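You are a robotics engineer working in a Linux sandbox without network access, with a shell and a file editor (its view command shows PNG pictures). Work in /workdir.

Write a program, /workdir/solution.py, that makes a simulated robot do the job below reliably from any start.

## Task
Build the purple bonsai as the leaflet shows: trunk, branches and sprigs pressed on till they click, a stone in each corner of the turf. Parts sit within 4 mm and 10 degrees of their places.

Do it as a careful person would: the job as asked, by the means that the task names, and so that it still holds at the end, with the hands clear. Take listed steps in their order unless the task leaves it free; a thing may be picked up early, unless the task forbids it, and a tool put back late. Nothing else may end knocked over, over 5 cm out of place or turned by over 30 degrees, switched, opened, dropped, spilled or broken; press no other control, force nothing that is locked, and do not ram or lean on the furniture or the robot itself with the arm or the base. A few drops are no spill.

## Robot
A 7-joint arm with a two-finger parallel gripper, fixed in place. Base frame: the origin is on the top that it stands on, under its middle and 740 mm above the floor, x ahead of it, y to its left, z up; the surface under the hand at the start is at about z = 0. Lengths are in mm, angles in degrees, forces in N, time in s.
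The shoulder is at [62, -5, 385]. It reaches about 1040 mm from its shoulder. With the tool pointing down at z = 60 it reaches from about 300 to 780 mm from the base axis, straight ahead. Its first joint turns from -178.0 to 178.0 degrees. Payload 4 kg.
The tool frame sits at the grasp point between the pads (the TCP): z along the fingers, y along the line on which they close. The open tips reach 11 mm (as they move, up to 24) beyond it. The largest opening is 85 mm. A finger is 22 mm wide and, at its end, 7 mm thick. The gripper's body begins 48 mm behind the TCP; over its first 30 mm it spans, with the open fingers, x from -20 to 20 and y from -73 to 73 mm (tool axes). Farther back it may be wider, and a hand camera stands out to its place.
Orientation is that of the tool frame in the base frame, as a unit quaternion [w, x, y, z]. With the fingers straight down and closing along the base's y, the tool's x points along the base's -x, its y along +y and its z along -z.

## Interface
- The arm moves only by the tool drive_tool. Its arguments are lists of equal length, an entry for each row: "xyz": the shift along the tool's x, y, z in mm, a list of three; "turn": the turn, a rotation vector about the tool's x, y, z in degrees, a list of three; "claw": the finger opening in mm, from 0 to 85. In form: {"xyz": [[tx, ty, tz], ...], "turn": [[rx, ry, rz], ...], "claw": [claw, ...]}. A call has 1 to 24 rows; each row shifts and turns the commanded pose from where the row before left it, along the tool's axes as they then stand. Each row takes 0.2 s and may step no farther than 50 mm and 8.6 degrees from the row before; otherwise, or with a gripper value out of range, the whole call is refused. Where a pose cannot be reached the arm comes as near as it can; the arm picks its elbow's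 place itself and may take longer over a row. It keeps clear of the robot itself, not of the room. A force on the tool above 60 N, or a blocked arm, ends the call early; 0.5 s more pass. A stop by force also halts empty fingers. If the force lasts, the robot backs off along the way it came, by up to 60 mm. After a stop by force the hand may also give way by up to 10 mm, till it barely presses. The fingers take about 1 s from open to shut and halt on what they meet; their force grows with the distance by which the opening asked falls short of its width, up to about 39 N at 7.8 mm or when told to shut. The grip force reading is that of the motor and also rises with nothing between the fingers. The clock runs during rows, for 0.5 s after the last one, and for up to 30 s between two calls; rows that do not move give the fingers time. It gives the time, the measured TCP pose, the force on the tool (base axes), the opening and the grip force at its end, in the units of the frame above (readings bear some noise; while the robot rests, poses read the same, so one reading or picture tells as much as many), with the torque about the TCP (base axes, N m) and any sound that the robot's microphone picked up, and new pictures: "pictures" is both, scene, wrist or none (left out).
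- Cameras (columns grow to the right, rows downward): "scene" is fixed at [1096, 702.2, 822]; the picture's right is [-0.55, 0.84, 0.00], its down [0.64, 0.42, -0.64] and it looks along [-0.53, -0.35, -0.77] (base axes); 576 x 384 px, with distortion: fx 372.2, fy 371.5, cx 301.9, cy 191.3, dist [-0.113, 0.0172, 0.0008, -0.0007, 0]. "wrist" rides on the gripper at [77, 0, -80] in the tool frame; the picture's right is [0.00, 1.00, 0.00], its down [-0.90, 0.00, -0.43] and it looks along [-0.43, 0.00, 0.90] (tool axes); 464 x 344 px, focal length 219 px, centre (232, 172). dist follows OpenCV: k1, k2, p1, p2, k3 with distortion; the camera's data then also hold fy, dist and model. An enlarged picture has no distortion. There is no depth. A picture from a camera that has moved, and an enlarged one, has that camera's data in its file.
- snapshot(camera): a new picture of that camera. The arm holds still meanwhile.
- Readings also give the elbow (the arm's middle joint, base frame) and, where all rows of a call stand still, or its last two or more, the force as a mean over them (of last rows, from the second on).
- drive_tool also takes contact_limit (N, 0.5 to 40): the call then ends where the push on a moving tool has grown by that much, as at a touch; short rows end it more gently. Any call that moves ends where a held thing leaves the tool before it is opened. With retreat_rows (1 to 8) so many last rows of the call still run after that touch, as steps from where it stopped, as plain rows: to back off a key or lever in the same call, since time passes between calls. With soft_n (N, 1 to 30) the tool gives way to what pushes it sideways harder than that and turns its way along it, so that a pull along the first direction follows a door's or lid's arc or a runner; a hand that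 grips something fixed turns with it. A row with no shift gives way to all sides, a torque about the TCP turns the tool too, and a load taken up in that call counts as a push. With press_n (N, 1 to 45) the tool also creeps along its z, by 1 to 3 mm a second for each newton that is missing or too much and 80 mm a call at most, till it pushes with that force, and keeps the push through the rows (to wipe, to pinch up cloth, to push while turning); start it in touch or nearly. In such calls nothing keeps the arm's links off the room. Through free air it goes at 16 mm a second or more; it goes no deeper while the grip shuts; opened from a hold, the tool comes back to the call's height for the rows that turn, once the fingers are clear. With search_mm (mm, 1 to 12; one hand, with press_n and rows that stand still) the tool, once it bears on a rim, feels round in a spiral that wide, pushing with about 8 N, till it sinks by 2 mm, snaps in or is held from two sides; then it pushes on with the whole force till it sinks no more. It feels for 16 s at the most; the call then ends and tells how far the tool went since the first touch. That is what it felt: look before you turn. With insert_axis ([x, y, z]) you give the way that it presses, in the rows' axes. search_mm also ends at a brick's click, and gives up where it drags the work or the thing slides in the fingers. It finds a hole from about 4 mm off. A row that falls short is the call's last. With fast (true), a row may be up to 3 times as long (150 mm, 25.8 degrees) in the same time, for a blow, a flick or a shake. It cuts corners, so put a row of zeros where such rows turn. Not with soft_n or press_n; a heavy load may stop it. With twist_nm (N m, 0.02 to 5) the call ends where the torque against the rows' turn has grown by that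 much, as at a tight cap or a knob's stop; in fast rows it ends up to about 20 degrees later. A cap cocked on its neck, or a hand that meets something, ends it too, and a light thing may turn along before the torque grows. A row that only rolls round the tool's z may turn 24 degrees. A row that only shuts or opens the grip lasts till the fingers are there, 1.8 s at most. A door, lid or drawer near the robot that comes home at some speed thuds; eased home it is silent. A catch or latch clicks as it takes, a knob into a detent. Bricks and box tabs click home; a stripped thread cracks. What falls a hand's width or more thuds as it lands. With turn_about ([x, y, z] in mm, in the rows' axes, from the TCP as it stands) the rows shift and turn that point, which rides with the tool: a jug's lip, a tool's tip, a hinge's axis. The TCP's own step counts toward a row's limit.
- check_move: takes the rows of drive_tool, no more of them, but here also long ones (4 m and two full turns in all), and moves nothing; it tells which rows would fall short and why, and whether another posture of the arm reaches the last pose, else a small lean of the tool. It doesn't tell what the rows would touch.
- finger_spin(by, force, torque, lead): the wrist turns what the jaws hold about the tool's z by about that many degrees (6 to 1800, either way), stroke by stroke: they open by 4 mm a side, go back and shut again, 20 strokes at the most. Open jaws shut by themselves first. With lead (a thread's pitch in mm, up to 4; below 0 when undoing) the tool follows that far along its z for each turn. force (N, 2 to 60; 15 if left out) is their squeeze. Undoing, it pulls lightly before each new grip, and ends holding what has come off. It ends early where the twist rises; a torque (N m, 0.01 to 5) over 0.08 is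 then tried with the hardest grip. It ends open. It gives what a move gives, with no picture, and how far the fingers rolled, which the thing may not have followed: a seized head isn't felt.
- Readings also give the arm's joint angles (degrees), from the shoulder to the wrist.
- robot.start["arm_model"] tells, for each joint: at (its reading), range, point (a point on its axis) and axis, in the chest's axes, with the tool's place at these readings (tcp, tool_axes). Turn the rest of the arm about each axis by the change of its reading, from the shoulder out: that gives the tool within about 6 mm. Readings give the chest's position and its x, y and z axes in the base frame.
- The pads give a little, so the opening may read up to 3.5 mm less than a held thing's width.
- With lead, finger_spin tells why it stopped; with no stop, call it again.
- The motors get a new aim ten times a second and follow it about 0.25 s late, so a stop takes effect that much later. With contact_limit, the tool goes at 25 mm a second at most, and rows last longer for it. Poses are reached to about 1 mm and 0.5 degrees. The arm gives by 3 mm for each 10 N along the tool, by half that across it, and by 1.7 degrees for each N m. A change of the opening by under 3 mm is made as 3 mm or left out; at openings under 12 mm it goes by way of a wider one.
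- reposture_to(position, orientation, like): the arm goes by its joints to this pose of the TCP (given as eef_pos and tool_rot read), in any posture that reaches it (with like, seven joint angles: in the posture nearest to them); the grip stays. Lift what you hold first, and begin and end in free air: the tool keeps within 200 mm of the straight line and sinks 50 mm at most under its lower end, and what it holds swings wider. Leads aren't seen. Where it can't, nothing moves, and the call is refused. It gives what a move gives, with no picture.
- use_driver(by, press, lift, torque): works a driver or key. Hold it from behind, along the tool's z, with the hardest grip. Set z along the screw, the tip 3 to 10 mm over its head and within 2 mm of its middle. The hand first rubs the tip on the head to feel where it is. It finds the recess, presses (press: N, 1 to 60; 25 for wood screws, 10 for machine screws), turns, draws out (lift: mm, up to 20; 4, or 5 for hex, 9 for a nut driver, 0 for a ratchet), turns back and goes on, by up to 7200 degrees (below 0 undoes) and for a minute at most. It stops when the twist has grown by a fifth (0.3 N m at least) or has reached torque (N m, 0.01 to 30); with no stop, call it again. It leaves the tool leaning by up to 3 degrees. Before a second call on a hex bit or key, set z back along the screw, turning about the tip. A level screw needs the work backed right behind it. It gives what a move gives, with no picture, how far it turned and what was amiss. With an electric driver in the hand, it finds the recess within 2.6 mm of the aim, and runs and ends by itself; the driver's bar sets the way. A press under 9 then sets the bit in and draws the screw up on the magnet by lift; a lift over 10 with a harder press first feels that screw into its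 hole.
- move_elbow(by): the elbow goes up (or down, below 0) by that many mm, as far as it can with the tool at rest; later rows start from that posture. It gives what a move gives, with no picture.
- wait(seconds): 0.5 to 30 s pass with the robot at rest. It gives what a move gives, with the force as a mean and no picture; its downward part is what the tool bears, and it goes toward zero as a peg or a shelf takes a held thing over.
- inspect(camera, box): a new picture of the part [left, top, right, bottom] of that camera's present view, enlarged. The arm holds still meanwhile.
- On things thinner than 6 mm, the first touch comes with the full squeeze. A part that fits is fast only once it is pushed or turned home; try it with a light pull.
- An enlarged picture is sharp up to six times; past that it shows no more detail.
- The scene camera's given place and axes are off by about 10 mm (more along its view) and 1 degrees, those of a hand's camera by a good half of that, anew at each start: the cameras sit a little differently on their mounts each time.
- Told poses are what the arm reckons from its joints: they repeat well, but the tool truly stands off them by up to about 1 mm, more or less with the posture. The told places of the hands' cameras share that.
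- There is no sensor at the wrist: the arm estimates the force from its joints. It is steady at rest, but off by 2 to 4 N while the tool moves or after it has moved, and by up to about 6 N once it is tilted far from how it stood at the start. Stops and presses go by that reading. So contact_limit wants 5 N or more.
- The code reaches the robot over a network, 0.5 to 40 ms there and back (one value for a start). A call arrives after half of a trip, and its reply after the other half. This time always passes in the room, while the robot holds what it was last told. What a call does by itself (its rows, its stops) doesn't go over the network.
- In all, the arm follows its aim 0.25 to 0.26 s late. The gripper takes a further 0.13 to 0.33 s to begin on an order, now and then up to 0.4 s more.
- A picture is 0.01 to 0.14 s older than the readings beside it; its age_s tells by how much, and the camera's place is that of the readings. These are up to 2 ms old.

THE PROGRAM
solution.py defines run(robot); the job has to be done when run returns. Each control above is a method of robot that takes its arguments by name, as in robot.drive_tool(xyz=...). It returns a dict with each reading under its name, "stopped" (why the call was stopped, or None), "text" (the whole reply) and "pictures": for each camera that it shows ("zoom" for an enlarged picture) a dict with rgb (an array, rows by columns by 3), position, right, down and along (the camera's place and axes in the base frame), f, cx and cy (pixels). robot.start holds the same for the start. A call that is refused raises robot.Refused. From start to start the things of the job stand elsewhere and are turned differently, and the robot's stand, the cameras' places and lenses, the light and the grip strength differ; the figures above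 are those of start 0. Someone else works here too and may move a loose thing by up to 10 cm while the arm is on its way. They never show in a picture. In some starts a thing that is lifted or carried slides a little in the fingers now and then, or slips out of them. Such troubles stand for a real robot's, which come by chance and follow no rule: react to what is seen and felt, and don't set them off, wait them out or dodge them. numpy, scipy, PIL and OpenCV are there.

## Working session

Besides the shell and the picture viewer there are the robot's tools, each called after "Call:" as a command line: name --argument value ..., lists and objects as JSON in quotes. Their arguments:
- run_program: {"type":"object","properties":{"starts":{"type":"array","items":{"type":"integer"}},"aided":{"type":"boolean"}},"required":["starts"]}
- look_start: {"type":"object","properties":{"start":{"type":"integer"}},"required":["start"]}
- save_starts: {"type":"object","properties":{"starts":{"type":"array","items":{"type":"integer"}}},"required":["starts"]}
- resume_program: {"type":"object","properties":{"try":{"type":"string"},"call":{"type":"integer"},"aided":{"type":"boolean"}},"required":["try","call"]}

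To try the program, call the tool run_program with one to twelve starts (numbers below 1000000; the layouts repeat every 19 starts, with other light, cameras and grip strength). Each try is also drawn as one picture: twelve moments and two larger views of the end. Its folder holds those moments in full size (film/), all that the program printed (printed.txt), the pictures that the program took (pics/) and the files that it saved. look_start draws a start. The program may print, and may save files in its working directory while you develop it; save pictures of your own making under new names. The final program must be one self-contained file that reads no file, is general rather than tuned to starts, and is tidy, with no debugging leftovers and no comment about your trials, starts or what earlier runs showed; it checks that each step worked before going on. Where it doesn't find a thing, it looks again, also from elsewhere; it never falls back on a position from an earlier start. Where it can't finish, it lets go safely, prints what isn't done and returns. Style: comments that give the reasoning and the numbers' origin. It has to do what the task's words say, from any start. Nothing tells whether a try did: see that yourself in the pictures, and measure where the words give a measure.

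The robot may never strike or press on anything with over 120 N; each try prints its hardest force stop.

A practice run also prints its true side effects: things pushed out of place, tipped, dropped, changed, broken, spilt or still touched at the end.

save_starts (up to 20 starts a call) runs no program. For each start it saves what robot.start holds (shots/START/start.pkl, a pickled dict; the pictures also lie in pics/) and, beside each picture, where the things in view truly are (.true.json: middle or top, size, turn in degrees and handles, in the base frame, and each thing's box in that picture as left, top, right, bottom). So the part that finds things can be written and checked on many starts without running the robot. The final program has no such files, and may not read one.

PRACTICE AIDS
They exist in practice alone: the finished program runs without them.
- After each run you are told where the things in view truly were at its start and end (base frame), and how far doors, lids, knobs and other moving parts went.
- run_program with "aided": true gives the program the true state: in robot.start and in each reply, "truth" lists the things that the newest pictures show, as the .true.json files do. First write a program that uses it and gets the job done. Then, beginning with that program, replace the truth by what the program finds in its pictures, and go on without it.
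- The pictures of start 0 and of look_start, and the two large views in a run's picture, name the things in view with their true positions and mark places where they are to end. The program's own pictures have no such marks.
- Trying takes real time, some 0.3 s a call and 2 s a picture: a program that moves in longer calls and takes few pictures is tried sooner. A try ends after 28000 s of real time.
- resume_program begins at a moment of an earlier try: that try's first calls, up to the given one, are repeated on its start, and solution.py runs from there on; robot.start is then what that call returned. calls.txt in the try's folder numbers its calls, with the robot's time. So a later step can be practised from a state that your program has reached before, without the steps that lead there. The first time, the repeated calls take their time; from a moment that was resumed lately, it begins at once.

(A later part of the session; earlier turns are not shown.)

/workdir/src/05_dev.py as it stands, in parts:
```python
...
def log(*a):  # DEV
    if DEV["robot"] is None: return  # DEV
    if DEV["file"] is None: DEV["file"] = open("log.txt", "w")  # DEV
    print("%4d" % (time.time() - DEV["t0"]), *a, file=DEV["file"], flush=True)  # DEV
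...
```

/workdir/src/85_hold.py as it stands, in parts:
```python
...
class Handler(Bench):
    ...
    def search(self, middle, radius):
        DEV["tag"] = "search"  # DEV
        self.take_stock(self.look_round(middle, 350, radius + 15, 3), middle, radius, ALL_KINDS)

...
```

Call:
run_program --starts '[0,1,2,5]' --aided true

```text
start 0: the program ran to its end; ended at 2084 s after 1337 calls; force stops 0; side effects: none; picture: runs/030_start0/film.png
truly, at the start (base frame, mm): tree planter middle [520.0, 240.0, 41.0], turned 180.0 degrees; marble stone middle [475.0, 112.0, 10.0], turned 51.0 degrees; marble stone middle [510.0, 390.0, 10.0], turned -35.0 degrees; marble stone middle [563.0, 132.0, 10.0], turned 49.0 degrees; marble stone middle [377.0, 359.0, 10.0], turned -33.0 degrees; wrapped trunk middle [884.0, 372.0, 45.0], turned -109.0 degrees; long branch middle [885.0, 226.0, 50.0], turned -174.0 degrees; short branch middle [598.0, 395.0, 26.0], turned -100.0 degrees; forked branch middle [732.0, 135.0, 23.0], turned 127.0 degrees; round sprig middle [43.0, 350.0, 21.0], turned 30.0 degrees; round sprig middle [343.0, 189.0, 21.0], turned 171.0 degrees; round sprig middle [76.0, 444.0, 21.0], turned -176.0 degrees; round sprig middle [358.0, 291.0, 21.0], turned -80.0 degrees; round sprig middle [220.0, 317.0, 44.0], turned 180.0 degrees; round sprig middle [379.0, 436.0, 21.0], turned -139.0 degrees; round sprig middle [263.0, 455.0, 21.0], turned 144.0 degrees
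truly, at the end (base frame, mm): tree planter middle [521.0, 240.0, 41.0], turned -180.0 degrees; marble stone middle [449.0, 274.0, 66.0], turned 179.0 degrees; marble stone middle [594.0, 274.0, 66.0], turned -180.0 degrees; marble stone middle [447.0, 205.0, 66.0], turned 177.0 degrees; marble stone middle [594.0, 206.0, 66.0], turned 178.0 degrees; wrapped trunk middle [530.0, 223.0, 153.0], turned 179.0 degrees; long branch middle [619.0, 238.0, 163.0], turned 179.0 degrees; short branch middle [449.0, 240.0, 182.0], turned -179.0 degrees; forked branch middle [532.0, 164.0, 203.0], turned 178.0 degrees; round sprig middle [671.0, 237.0, 201.0], turned 48.0 degrees; round sprig middle [346.0, 187.0, 21.0], turned 165.0 degrees; round sprig middle [563.0, 171.0, 255.0], turned 10.0 degrees; round sprig middle [501.0, 169.0, 259.0], turned 41.0 degrees; round sprig middle [531.0, 126.0, 240.0], turned 108.0 degrees; round sprig middle [449.0, 274.0, 231.0], turned 26.0 degrees; round sprig middle [629.0, 272.0, 213.0], turned 14.0 degrees
Stopped: no way to carry the sprig there
1 left, 6 mishaps

start 1: the program ran to its end; ended at 2421 s after 1566 calls; force stops 0; side effects: none; picture: runs/030_start1/film.png
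truly, at the start (base frame, mm): tree planter middle [526.0, 234.0, 41.0], turned -179.0 degrees; marble stone middle [490.0, 119.0, 10.0], turned 29.0 degrees; marble stone middle [502.0, 381.0, 10.0], turned -132.0 degrees; marble stone middle [358.0, 325.0, 10.0], turned -63.0 degrees; marble stone middle [403.0, 111.0, 10.0], turned -3.0 degrees; wrapped trunk middle [986.0, 291.0, 40.0], turned -41.0 degrees; long branch middle [850.0, 266.0, 50.0], turned -166.0 degrees; short branch middle [680.0, 279.0, 21.0], turned 80.0 degrees; forked branch middle [798.0, 74.0, 23.0], turned 108.0 degrees; round sprig middle [198.0, 257.0, 35.0], turned 123.0 degrees; round sprig middle [56.0, 392.0, 21.0], turned 46.0 degrees; round sprig middle [362.0, 261.0, 21.0], turned -165.0 degrees; round sprig middle [240.0, 466.0, 21.0], turned 37.0 degrees; round sprig middle [430.0, 352.0, 21.0], turned -150.0 degrees; round sprig middle [271.0, 243.0, 35.0], turned 149.0 degrees; round sprig middle [359.0, 426.0, 21.0], turned 111.0 degrees
truly, at the end (base frame, mm): tree planter middle [526.0, 235.0, 41.0], turned -178.0 degrees; marble stone middle [453.0, 199.0, 66.0], turned 179.0 degrees; marble stone middle [599.0, 271.0, 66.0], turned 180.0 degrees; marble stone middle [600.0, 203.0, 66.0], turned 177.0 degrees; marble stone middle [451.0, 268.0, 66.0], turned -179.0 degrees; wrapped trunk middle [536.0, 218.0, 153.0], turned -178.0 degrees; long branch middle [624.0, 237.0, 163.0], turned -178.0 degrees; short branch middle [455.0, 233.0, 182.0], turned -179.0 degrees; forked branch middle [542.0, 159.0, 203.0], turned -178.0 degrees; round sprig middle [511.0, 162.0, 259.0], turned 58.0 degrees; round sprig middle [453.0, 199.0, 237.0], turned 60.0 degrees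; round sprig middle [410.0, 232.0, 218.0], turned 27.0 degrees; round sprig middle [572.0, 168.0, 255.0], turned 50.0 degrees; round sprig middle [543.0, 121.0, 240.0], turned 49.0 degrees; round sprig middle [629.0, 204.0, 219.0], turned 0.0 degrees; round sprig middle [536.0, 247.0, 260.0], turned 62.0 degrees
0 left, 3 mishaps

start 2: the program ran to its end; ended at 2415 s after 1714 calls; force stops 0; side effects: none; picture: runs/030_start2/film.png
truly, at the start (base frame, mm): tree planter middle [526.0, 242.0, 41.0], turned -178.0 degrees; marble stone middle [486.0, 99.0, 10.0], turned -130.0 degrees; marble stone middle [434.0, 369.0, 10.0], turned -76.0 degrees; marble stone middle [585.0, 423.0, 10.0], turned 152.0 degrees; marble stone middle [654.0, 403.0, 10.0], turned 111.0 degrees; wrapped trunk middle [976.0, 302.0, 43.0], turned -33.0 degrees; long branch middle [869.0, 257.0, 50.0], turned -168.0 degrees; short branch middle [823.0, 359.0, 49.0], turned -168.0 degrees; forked branch middle [846.0, 130.0, 33.0], turned -70.0 degrees; round sprig middle [286.0, 101.0, 21.0], turned 56.0 degrees; round sprig middle [503.0, 400.0, 21.0], turned -137.0 degrees; round sprig middle [364.0, 199.0, 21.0], turned -147.0 degrees; round sprig middle [237.0, 210.0, 35.0], turned 59.0 degrees; round sprig middle [68.0, 440.0, 21.0], turned -58.0 degrees; round sprig middle [194.0, 466.0, 21.0], turned -13.0 degrees; round sprig middle [339.0, 402.0, 21.0], turned 84.0 degrees
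truly, at the end (base frame, mm): tree planter middle [527.0, 243.0, 41.0], turned -178.0 degrees; marble stone middle [452.0, 274.0, 66.0], turned 179.0 degrees; marble stone middle [601.0, 278.0, 66.0], turned -179.0 degrees; marble stone middle [455.0, 206.0, 66.0], turned -179.0 degrees; wrapped trunk middle [536.0, 226.0, 153.0], turned -179.0 degrees; long branch middle [625.0, 245.0, 163.0], turned -179.0 degrees; short branch middle [455.0, 241.0, 182.0], turned -179.0 degrees; forked branch middle [541.0, 167.0, 203.0], turned 180.0 degrees; round sprig middle [633.0, 279.0, 213.0], turned -145.0 degrees; round sprig middle [540.0, 129.0, 240.0], turned 0.0 degrees; round sprig middle [364.0, 199.0, 21.0], turned -147.0 degrees; round sprig middle [677.0, 246.0, 201.0], turned 49.0 degrees; round sprig middle [510.0, 171.0, 259.0], turned 76.0 degrees; round sprig middle [537.0, 255.0, 260.0], turned 50.0 degrees; round sprig middle [572.0, 175.0, 255.0], turned 34.0 degrees; round sprig middle [-12.0, 391.0, 21.0], turned 120.0 degrees
Stopped: the sprig 3 on the long branch does not go on
4 left, 6 mishaps

start 5: the program ran to its end; ended at 1903 s after 1217 calls; force stops 0; side effects: none; picture: runs/030_start5/film.png
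truly, at the start (base frame, mm): tree planter middle [536.0, -228.0, 41.0], turned 119.0 degrees; marble stone middle [731.0, -210.0, 10.0], turned 103.0 degrees; marble stone middle [351.0, -240.0, 10.0], turned 115.0 degrees; marble stone middle [565.0, -43.0, 10.0], turned -154.0 degrees; marble stone middle [690.0, -164.0, 10.0], turned -90.0 degrees; wrapped trunk middle [822.0, -583.0, 35.0], turned -73.0 degrees; long branch middle [800.0, -441.0, 50.0], turned 121.0 degrees; short branch middle [940.0, -411.0, 33.0], turned -171.0 degrees; forked branch middle [636.0, -541.0, 20.0], turned 52.0 degrees; round sprig middle [524.0, 137.0, 21.0], turned 39.0 degrees; round sprig middle [384.0, 253.0, 21.0], turned -156.0 degrees; round sprig middle [396.0, 127.0, 35.0], turned 97.0 degrees; round sprig middle [633.0, 30.0, 21.0], turned -23.0 degrees; round sprig middle [442.0, -109.0, 21.0], turned -26.0 degrees; round sprig middle [515.0, 5.0, 21.0], turned 81.0 degrees; round sprig middle [686.0, -38.0, 21.0], turned 79.0 degrees
truly, at the end (base frame, mm): tree planter middle [536.0, -228.0, 41.0], turned 119.0 degrees; marble stone middle [601.0, -276.0, 66.0], turned 117.0 degrees; marble stone middle [471.0, -180.0, 66.0], turned 119.0 degrees; marble stone middle [529.0, -147.0, 66.0], turned 118.0 degrees; marble stone middle [543.0, -309.0, 66.0], turned 119.0 degrees; wrapped trunk middle [526.0, -244.0, 153.0], turned 119.0 degrees; long branch middle [584.0, -314.0, 163.0], turned 119.0 degrees; short branch middle [501.0, -166.0, 182.0], turned 120.0 degrees; forked branch middle [477.0, -277.0, 203.0], turned 120.0 degrees; round sprig middle [552.0, -231.0, 260.0], turned 23.0 degrees; round sprig middle [465.0, -248.0, 259.0], turned 23.0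 degrees; round sprig middle [610.0, -359.0, 201.0], turned 133.0 degrees; round sprig middle [444.0, -296.0, 240.0], turned 28.0 degrees; round sprig middle [618.0, -305.0, 213.0], turned -15.0 degrees; round sprig middle [556.0, -334.0, 219.0], turned 166.0 degrees; round sprig middle [479.0, -128.0, 218.0], turned 18.0 degrees
0 left, 2 mishaps
```

```bash
cd /workdir; for d in runs/030*; do echo "## $d"; grep -n "TROUBLE" $d/log.txt | cut -c1-130; done; cat > tmp/hops.py <<'E'
import sys,re,glob,numpy as np
R=[];ref=0
for f in glob.glob(f'/workdir/runs/{sys.argv[1]}*/log.txt'):
    for l in open(f):
        if 'REFUSED' in l: ref+=1; print(l.strip())
        m=re.search(r'dq \[(.*?)\] dt (\S+) \[(.*?)\] \[(.*?)\]',l)
        if m:
            a,b,dq=[np.array(m[k].split(),float) for k in (3,4,1)]; R.append((np.abs(b-a).max(),float(m[2]),np.abs(dq).max(),l.strip()))
d,t=np.array([r[0] for r in R]),np.array([r[1] for r in R]); e=t-(0.85+0.047*d)
print(len(R),'refused',ref,np.percentile(e,[1,50,90,99,100]).round(1))
for k in np.argsort(-e)[:8]: print(round(e[k],1),R[k][3])
E
python tmp/hops.py 030
```

```text
## runs/030_start0
449: 305 TROUBLE no way to carry the stone there
836: 600 TROUBLE the long branch does not click
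885: 643 TROUBLE the long branch does not click
1696:1346 TROUBLE the sprig 3 on the forked branch does not go on
2546:2055 TROUBLE no way to carry the sprig there
2556:2125 TROUBLE no way to carry the sprig there
## runs/030_start1
1161: 878 TROUBLE the arm was stopped on its way (the held thing left the tool; the commanded pose is now the measured one)
1839:1446 TROUBLE the sprig 3 on the forked branch does not go on
1981:1545 TROUBLE the sprig is not where it was
## runs/030_start2
896: 639 TROUBLE the long branch does not click
945: 681 TROUBLE the long branch does not click
2233:1773 TROUBLE the sprig 3 on the long branch does not go on
2536:2094 TROUBLE the sprig 3 on the long branch does not go on
2812:2397 TROUBLE the sprig 3 on the long branch does not go on
3078:2678 TROUBLE the sprig 3 on the long branch does not go on
## runs/030_start5
2072:1579 TROUBLE the fingers did not get round the sprig
2121:1604 TROUBLE the sprig is not where it was
760    REFUSED hop [-33.2  64.4  27.1  75.1  90.9 -27.6 -38. ] [-20.3  55.1  16.7  76.1  72.   10.4 -26.7]
1273    REFUSED hop [-10.5  44.   16.9  67.  -89.9 -18.9 -33. ] [-23.4  38.3  25.8  52.6 -68.5   3.6 -48.3]
1682    REFUSED hop [  1.7  39.5   2.3 131.9  84.3 -15.3  41.5] [  5.9  30.    4.  136.1  60.2  15.8  71. ]
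1837    REFUSED hop [ 70.2  39.8  36.  121.6 100.3 -27.7 -74.9] [ 66.5  45.3  34.6 101.7  85.9   2.6 -35.4]
310    REFUSED hop [ 20.4  52.7  18.9  60.   81.9 -22.6  38.8] [15.  43.1 10.5 71.9 58.3  4.8 22.5]
311    REFUSED hop [  -4.7   48.4   -8.1  117.  -108.3   17.   -24.7] [ -4.   46.5 -15.8 115.6 -94.   -4.1 -66.4]
315    REFUSED hop [ -3.9  46.4 -15.4 115.6 -96.2  -3.8 -64. ] [  -3.3   44.5  -23.4  114.2  -79.8  -25.2 -108.1]
1817 refused 7 [-0.3 -0.   0.1  0.7  1.8]
1.8 395    dq [ 1. -0.  2.  0. -0.  1. -1.] dt 3.8 [  7.  68.   1.  89. -76. -52.  51.] [ -4.  61.   9.  84. -68. -28.  29.]
1.0 806    dq [ 1. -0.  2. -0. -2. -0.  1.] dt 3.4 [ 11.  55.   6.  64.   2.  20. -70.] [ 20.  65.  -1.  59.  31.  53. -47.]
1.0 1781    dq [-0.  0. -0. -0.  0.  0. -0.] dt 3.5 [ 25.  61.   6.  19.  29. 107.  68.] [ 25.  45.  11.  41.  -7. 101.  89.]
0.9 1287    dq [ 0.  0.  1. -0. -1.  0.  0.] dt 3.3 [-43.  48.  15.  38. -47.  60. -65.] [-50.  64.  -5.  40. -47.  93. -66.]
0.8 1283    dq [ 0.  0.  1. -1. -1.  1. -0.] dt 3.2 [-37.  32.  33.  38. -46.  26. -64.] [-43.  48.  14.  39. -47.  59. -65.]
0.8 585    dq [-1.  0. -1. -0.  1.  0. -0.] dt 3.7 [ 16.  43.  -1.  57. -10.  81. -17.] [27. 43. -0. 59.  6. 80. 27.]
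0.8 2290    dq [-2. -0. -3.  0.  1. -1. -1.] dt 3.5 [  71.   16.   -3.  111. -130.  -64.   16.] [  73.   27.   -2.  100. -131.  -74.   56.]
0.8 1384    dq [-0. -0.  0.  0. -0. -0.  0.] dt 3.3 [47. 53. -2. 74.  7. 75. 57.] [48. 66.  0. 51.  4. 97. 21.]
```

View /workdir/runs/030_start5/film.png

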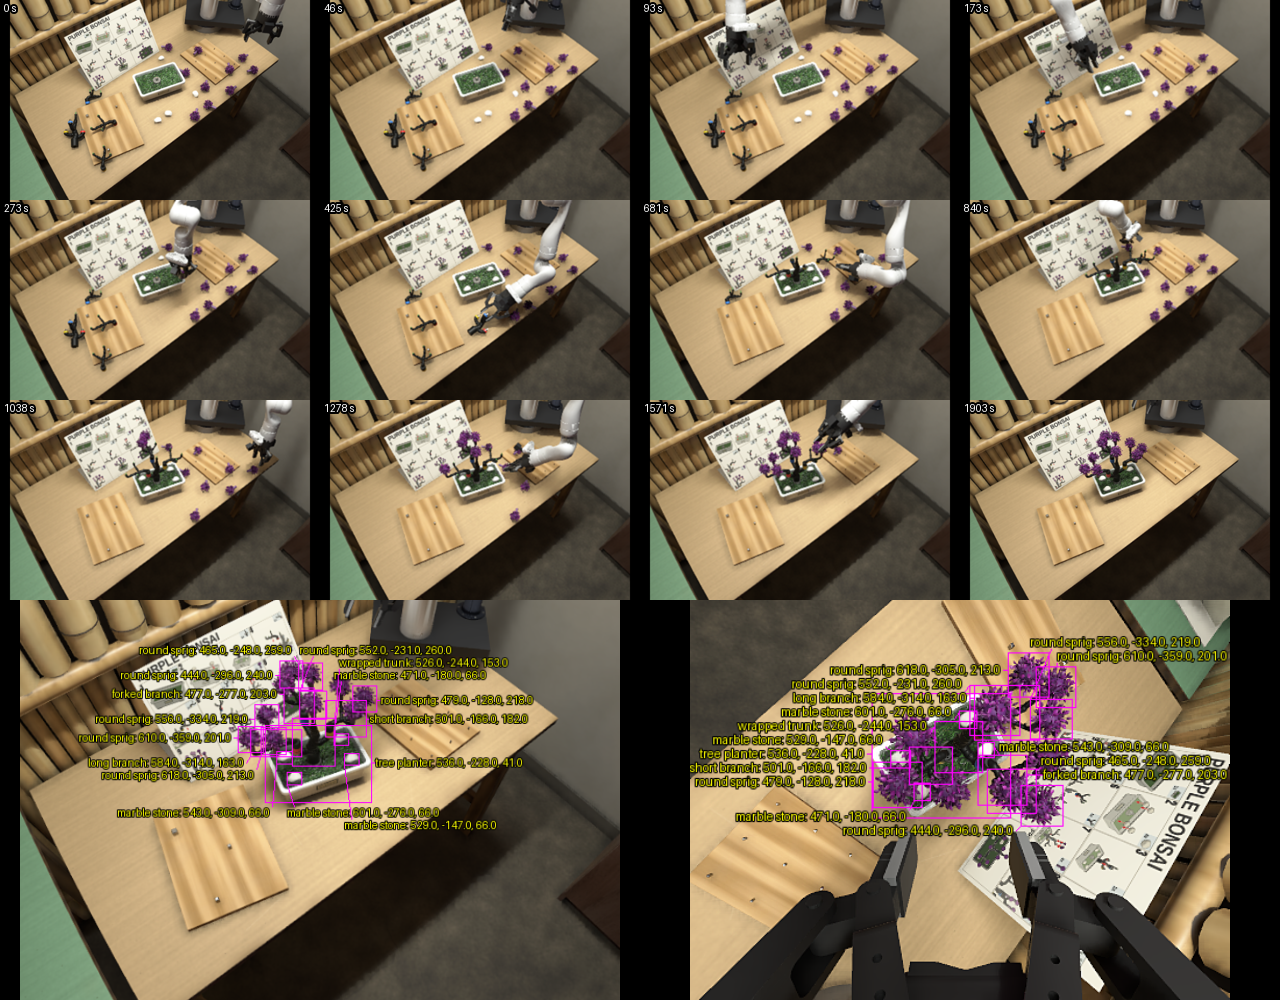

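```bash
cd /workdir && ls && wc -l src/* && cat ln.sh
```

```text
__pycache__
build.sh
dev.py
exp
lg.sh
ln.sh
mont.py
pics
prep.py
runs
shots
solution.py
src
start0
tmp
tr.sh
   100 src/00_head.py
    25 src/05_dev.py
    93 src/10_kin.py
   342 src/20_vision.py
    68 src/30_hand.py
    52 src/39_limbs.py
   269 src/40_parts.py
   189 src/50_plan.py
   141 src/60_arm.py
   104 src/70_find.py
   267 src/72_find_parts.py
   239 src/80_bench.py
   334 src/85_hold.py
   268 src/90_job.py
  2491 total
#!/bin/bash
# ln.sh run_start from to : compact log lines
f=$(ls -d /workdir/runs/$1*|head -1)/log.txt
sed -n "$2,$3p" $f | grep -v " dq \|${X:-picture}\| wait \|reposture\| route \|STATE\|^ *[~^]*$\|drive_tool {} -> [^|]*$" | sed -e "s/joints allow a turn[^|]*//; s/np.float64//g; s/array//g; s/drive_tool/D/; s/contact_limit/cl/; s/'insert_axis': \[[^]]*\]//; s/the commanded pose.*//; s/: the force on the tool changed.*//; s/  */ /g" | cut -c1-${W:-200}
```

```bash
cd /workdir && cat src/90_job.py
```

```text
# ---------------------------------------------------------------- building

FAULTS = (Trouble, ValueError, IndexError)  # the latter two come from fits that find nothing to go by
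PATIENCE = 30  # how many mishaps are put right before the job is given up
# Where to try a part that bears on its peg's end: along the hand camera's line of sight, in which it judges
# worst, and across it. A pin finds its socket from about 1.4 mm off.
HOPS = [(0, 0), (2, 0), (-2, 0), (0, 1.8), (0, -1.8), (4, 0), (-4, 0)]


class Job(Handler):
    mishaps = 0

    def line_up(self, step, place):
        """Brings the held part 8 mm over its peg and measures both: the hand camera sees finely across its line of
        sight, the scene camera makes up for the rest. Returns the tool pose at which the part is home."""
        arm, held, height = self.arm, self.held, step.depth + 8
        arm.glide(shifted(self.planter.pose @ place @ inv(held.pose), height * UP), 8)
        DEV["tag"] = "lineup"  # DEV
        radius = {SPRIG: 30, STONE: 70}.get(step.kind, 60)
        views = [arm.look(apply(self.planter.pose @ place, [0, 0, height]), radius, camera) for camera in ("wrist", "scene")]
        before = held.pose  # DEV
        save("lineup%d" % views[0].number, dict(held=held.pose, pivot=held.pivot, planter=self.planter.pose, place=place, step=step.name, built=[(s.name, s.measured) for s in self.built], opening=arm.opening, truth=DEV.get("truth")))  # DEV
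        target = self.measure_mates(place, views, radius)
        log("line up: held", (held.pose - before)[:3, 3], rotvec(held.pose[:3, :3] @ before[:3, :3].T), "match %.2f" % held.match, held.seen_in, "target", ((target.pose - self.planter.pose) @ place)[:3, 3], "match %.2f" % target.match, target.seen_in, "pic", views[0].number); note_truth(held, arm.tool)  # DEV
        return (target.pose if target.match > 0.3 else self.planter.pose) @ place @ inv(held.pose)

    def measure_mates(self, place, views, radius):
        """Fits the held part and the tree: first as a whole, then only round the place, as each joint has some play."""
        held, scene = self.held, views[1]
        target = self.assembly((2, 2, 0.7, 0.2, 0.2, 0.7), place[:3, 3])
        fit([target], [view.behind([held]) for view in views[:1]], (5, 3, 2, 1.2))
        registered = scene.behind([held])
        registered.play = 2 * SCENE_PLAY
        fit([Body(target.shape, target.pose)], [registered], (6, 4, 2.5, 1.5, 1))
        scene.pose, scene.play = registered.fitted, SCENE_PLAY / 2
        target.play, target.focus = 0.6 * target.play, radius
        held.play = hold_play(held.kind)
        fit([held, target], views, (6, 5, 4, 3, 2, 1.2, 0.8, 0.6))
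        return target

    def push(self, force):
        """Pushes straight down."""
        arm = self.arm
        arm.drive([arm.aim] * 4, press_n=force, insert_axis=(-arm.aim[2, :3]).tolist())

    def enter(self, step, home):
        """Lowers the held part over its peg, and tells whether it has gone on. While it bears on the peg's end, it is
        lifted and tried a little aside: feeling round would drag the planter or tip the part in the fingers."""
        arm = self.arm
        ahead = unit((apply(home, self.held.pose[:3, 3]) - apply(home, arm.mount[:3, 3])) * [1, 1, 0])
        heights = np.r_[step.depth + np.arange(2, -4, -1), np.arange(step.depth - 5, -6, -2)]
        for along, across in HOPS:
            at = shifted(home, along * ahead + across * np.cross(UP, ahead))
            arm.aim = arm.tool
            arm.glide(shifted(at, (step.depth + 3.5) * UP), 3)
            arm.drive([shifted(at, height * UP) for height in heights], contact_limit=6)
            log("touch at", (arm.tool - home)[:3, 3])  # DEV
            if (arm.tool - home)[2, 3] > step.depth / 3 and self.held is not None and arm.opening > 2.5:
                self.push(7)  # it may only have met the socket's chamfer
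                log("pushed to", (arm.tool - home)[:3, 3])  # DEV
            if not self.holding():
                raise Trouble(f"the {step.kind.name} has slipped out of the fingers")
            if (arm.tool - home)[2, 3] < step.depth / 2:
                return (arm.tool - home)[2, 3] > -4  # what sinks past its place has missed
            arm.drive([shifted(arm.aim, 5 * UP)] * 2)
        return False

    def press(self, forces, clicks, travel):
        """Presses harder and harder till a new click is heard, or till the fingers have gone so far that they
        must be sliding, and takes the load off again."""
        arm, floor = self.arm, self.arm.tool[2, 3] - travel
        for force in forces:
            if arm.clicks == clicks and arm.tool[2, 3] > floor:
                self.push(force)
                log("pressed", force, "%.1f" % (arm.tool[2, 3] - floor - travel))  # DEV
        arm.ease()

    def sits(self, step):
        """Whether the held part, which has not clicked, is on its peg. The hand sinks just as far if a branch tips in
        the fingers, or if a sprig slides down beside its pin and leaves the green bare."""
        DEV["tag"] = "sits"  # DEV
        arm, held, seat = self.arm, self.held, self.planter.pose @ step.seat
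        if step.kind is SPRIG:
            pin = apply(seat, np.outer((5, 7, 9), UP))
            shown = [arm.look(pin[1], 30, camera).probe("green", pin, 2.5).mean() for camera in ("wrist", "scene")]
            log("pin shows", shown)  # DEV
            return max(shown) < 0.2
        found = find_in_hand(held, arm.look(apply(arm.tool, held.middle), held.kind.reach + 12), arm.opening)
        log("sits", found, "%.1f %.1f" % gap(arm.tool @ held.pose, seat))  # DEV
        return not found or np.all(np.less(gap(arm.tool @ held.pose, seat), (step.depth - 3, 12)))

    def put(self, step):
        """Carries the held part to its place, leaves it there and, if the grip allows, presses it home."""
        arm, held = self.arm, self.held
        self.watch_planter()
        for _ in range(2):  # a part that has slid in the fingers on the way wants another pose of the hand
            before = held.pose
            goal = self.bring(self.planter.pose @ step.seat @ step.ways, 2 * step.ways[:, 2, 3], step.kind is not STONE)
            self.measure_held()
            if np.all(np.less(gap(before, held.pose), (4, 6))):
                break
        clicks, place = arm.clicks, inv(self.planter.pose) @ goal
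        for _ in range(3):
            home = self.line_up(step, place)
            if step.kind is STONE:
                arm.aim = arm.tool
                arm.line(shifted(home, -0.8 * UP), 2, contact_limit=10)  # let go in the air, it spins
                log("stone left at", (arm.tool - home)[:3, 3], place[2, 3] - TURF)  # DEV
                break
            entered = self.enter(step, home)
            if entered and off_axis(inv(held.pose)) < 16.5:  # as by the trunk's stem; from farther out a press would tilt it
                self.press((9, 13, 17, 22, 28), clicks, 3.5)
            step.fast = arm.clicks > clicks
            if step.fast or entered and self.sits(step):
                break
            arm.line(shifted(arm.aim, (home[2, 3] + step.depth + 14 - arm.aim[2, 3]) * UP), 4)
            self.measure_held()
        else:
            raise Trouble(f"the {step.name} does not go on")
        self.built.append(step)
        self.let_go()

    def press_from_above(self, step):
        """The pads slide on a smooth part from about 20 N on. Fingertips that stand on it need no friction."""
        arm, presses, clicks = self.arm, step.kind.presses, self.arm.clicks
        width, obstacles = presses["width"][0], self.obstacles()
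        opening = width + 8 * (width > 0)
        tools = shifted(self.planter.pose @ step.seat @ presses["tool"], 5 * UP)
        cost, q = rate_grips(self.kin, obstacles, tools, np.full(len(tools), opening), 0, arm.joints, 0)
        cost += presses["cost"]
        log("presses", np.sort(cost)[:4], np.argmin(cost))  # DEV
        arm.grip(opening)
        for k in np.argsort(cost)[:6]:
            if np.isfinite(cost[k]) and self.travel(q[k], tools[k] @ pose([0, 0, -BACK_OFF]), obstacles):
                break
        else:
            raise Trouble(f"the {step.name} cannot be reached from above")
        arm.glide(tools[k] @ pose([0, 0, -15]), 12)
        arm.line(tools[k], 3, contact_limit=10)
        arm.grip(0)
        self.press((8, 14, 20, 27, 35, 45), clicks, 12)
        step.fast = arm.clicks > clicks
        arm.grip(opening)
        arm.line(tools[k], 4)
        arm.line(tools[k] @ pose([0, 0, -BACK_OFF]), 12)

    def check(self, step):
        """Measures a part against the planter: a stone to see that it is in its place, a trunk or a branch because
        its turn matters for the parts that go on it. What is not there counts as loose again."""
        DEV["tag"] = "after"  # DEV
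        kind, views = step.kind, []
        middle = apply(self.planter.pose @ step.seat, kind.middle)
        for count in range(4):
            self.vantage(middle, 250, views, (88, 70, 55) if kind is not SPRIG else (55, 42, 30), steep=kind is STONE and not views)
            views.append(self.arm.look(middle, kind.reach + 55))
            if count:
                part = Part(kind, self.planter.pose @ step.seat, (3, 3, 0.3, 0.5, 0.5, 8) if kind is STONE else (0.6, 0.6, 0.6, 0.7, 0.7, 2))
                self.built.remove(step)
                part.pivot, base = np.zeros(3), self.assembly((2, 2, 0.3, 0.05, 0.05, 1))
                self.built.append(step)
                fit([part, base], views, (6, 4, 3, 2, 1.2, 0.8, 0.6))
                seen = inv(base.pose) @ part.pose
                log("check", (seen - step.seat)[:3, 3], rotvec(seen[:3, :3] @ step.seat[:3, :3].T), "match %.2f %.2f" % (part.match, base.match), "base", (base.pose - self.planter.pose)[:3, 3]); note_truth(part)  # DEV
                if base.match < 0.3:
                    self.follow_planter(views)
                elif part.match > 0.35:
                    break
        # Of the 4 mm and 10 degrees that are allowed, a little is kept for the error of measuring.
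        if part.match > 0.2 and np.all(np.less(gap(seen, step.seat), (3.2, 6.5))):
            step.measured = step.seat if kind is STONE else seen
        elif kind is STONE or not step.fast:
            self.built.remove(step)
            self.loose.append(part)
            raise Trouble(f"the {step.name} is not in its place")

    def review(self):
        """Looks over the whole tree: a falling part may have moved a stone, or the hand may have brushed a sprig off."""
        DEV["tag"] = "review"  # DEV
        views = self.look_round(apply(self.planter.pose, [0, 0, 200]), 330, 170, 3, (55, 42, 30))
        self.follow_planter(views)
        for step, part in list(zip(self.built, self.tree())):
            if step.kind is SPRIG:
                log("review", step.name, "%.2f" % presence(part, views))  # DEV
            if step.kind is STONE or step.kind is SPRIG and presence(part, views) < 0.3:
                self.attempt(self.check, step, tries=1)

    def fit_on(self, step):
        """Does what is left to do of a step."""
        if step not in self.built:
            if self.stale or len(self.loose) + len(self.built) < min(self.counted, PART_COUNT):
                self.survey()
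            self.fetch(step)
            dump(self, "held%d" % len(self.built))  # DEV
            self.put(step)
        if not step.fast:
            dump(self, "set%d" % len(self.built))  # DEV
            self.press_from_above(step)
        if step.kind is not SPRIG or not step.fast:
            self.check(step)
        if not step.fast:
            raise Trouble(f"the {step.name} does not click")

    def attempt(self, action, *arguments, tries=6):
        """Tries an action till it works, putting right what goes wrong in between."""
        for _ in range(tries):
            try:
                self.recover()
                return action(*arguments)
            except FAULTS as trouble:
                log("TROUBLE", trouble); isinstance(trouble, Trouble) or log(traceback.format_exc())  # DEV
                self.surveyed and dump(self, "trouble%d" % self.mishaps)  # DEV
                self.mishaps += 1
                if self.mishaps >= PATIENCE:
                    raise

    def left(self, steps):
        return [step for step in steps if not (step in self.built and step.fast)]

    def build(self, steps):
        """A step that will not work is tried again in the next round, when the table is clearer."""
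        if RESUME: self.attempt = lambda *a, f=self.attempt, **k: delattr(self, "attempt")  # DEV
        self.attempt(lambda: self.survey(self.calibrate()), tries=3)
        if not self.counted:
            raise Trouble("the parts are not to be found")
        dump(self, "bench")  # DEV
        for _ in range(3):
            for step in self.left(steps):
                if steps.index(step) > STOP: return  # DEV
                if steps.index(step) in SKIP: continue  # DEV
                if step.mate is None or not self.left([step.mate]):
                    log("=====", step.name)  # DEV
                    self.attempt(self.fit_on, step)
                    dump(self, "done%d" % steps.index(step))  # DEV
            self.attempt(self.review, tries=2)
            if SKIP: return  # DEV
            if not self.left(steps):
                return

    def leave(self):
        """Empties the hand and takes it well away from the tree."""
        try:
            if self.holding():
                self.lay_down()
            self.held = None
            self.vantage(apply(self.planter.pose, [0, 0, 150]), 400)
        except FAULTS:
            if self.holding():  # set it down right here
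                self.arm.line(shifted(self.arm.aim, -self.arm.aim[2, 3] * UP), contact_limit=5)
                self.let_go()


def run(robot):
    DEV["robot"] = robot; DEV["start"] = robot.start  # DEV
    if RESUME: robot = Resumed(robot)  # DEV
    steps, job = leaflet_steps(), Job(robot)
    if RESUME: job = load(robot.real, RESUME, steps)  # DEV
    HOOK(job, steps)  # DEV
    try:
        job.build(steps)
    except FAULTS as trouble:
        print("Stopped:", trouble)
    except Exception as e: print(repr(e)); log(traceback.format_exc())  # DEV
    save("views", DEV["views"])  # DEV
    if job.surveyed:
        job.leave()
    left = [step.name for step in job.left(steps)]
    print(len(left), "left,", job.mishaps, "mishaps"); return  # DEV
    print("Not done: " + ", ".join(left) if left else "The bonsai is built.")
```

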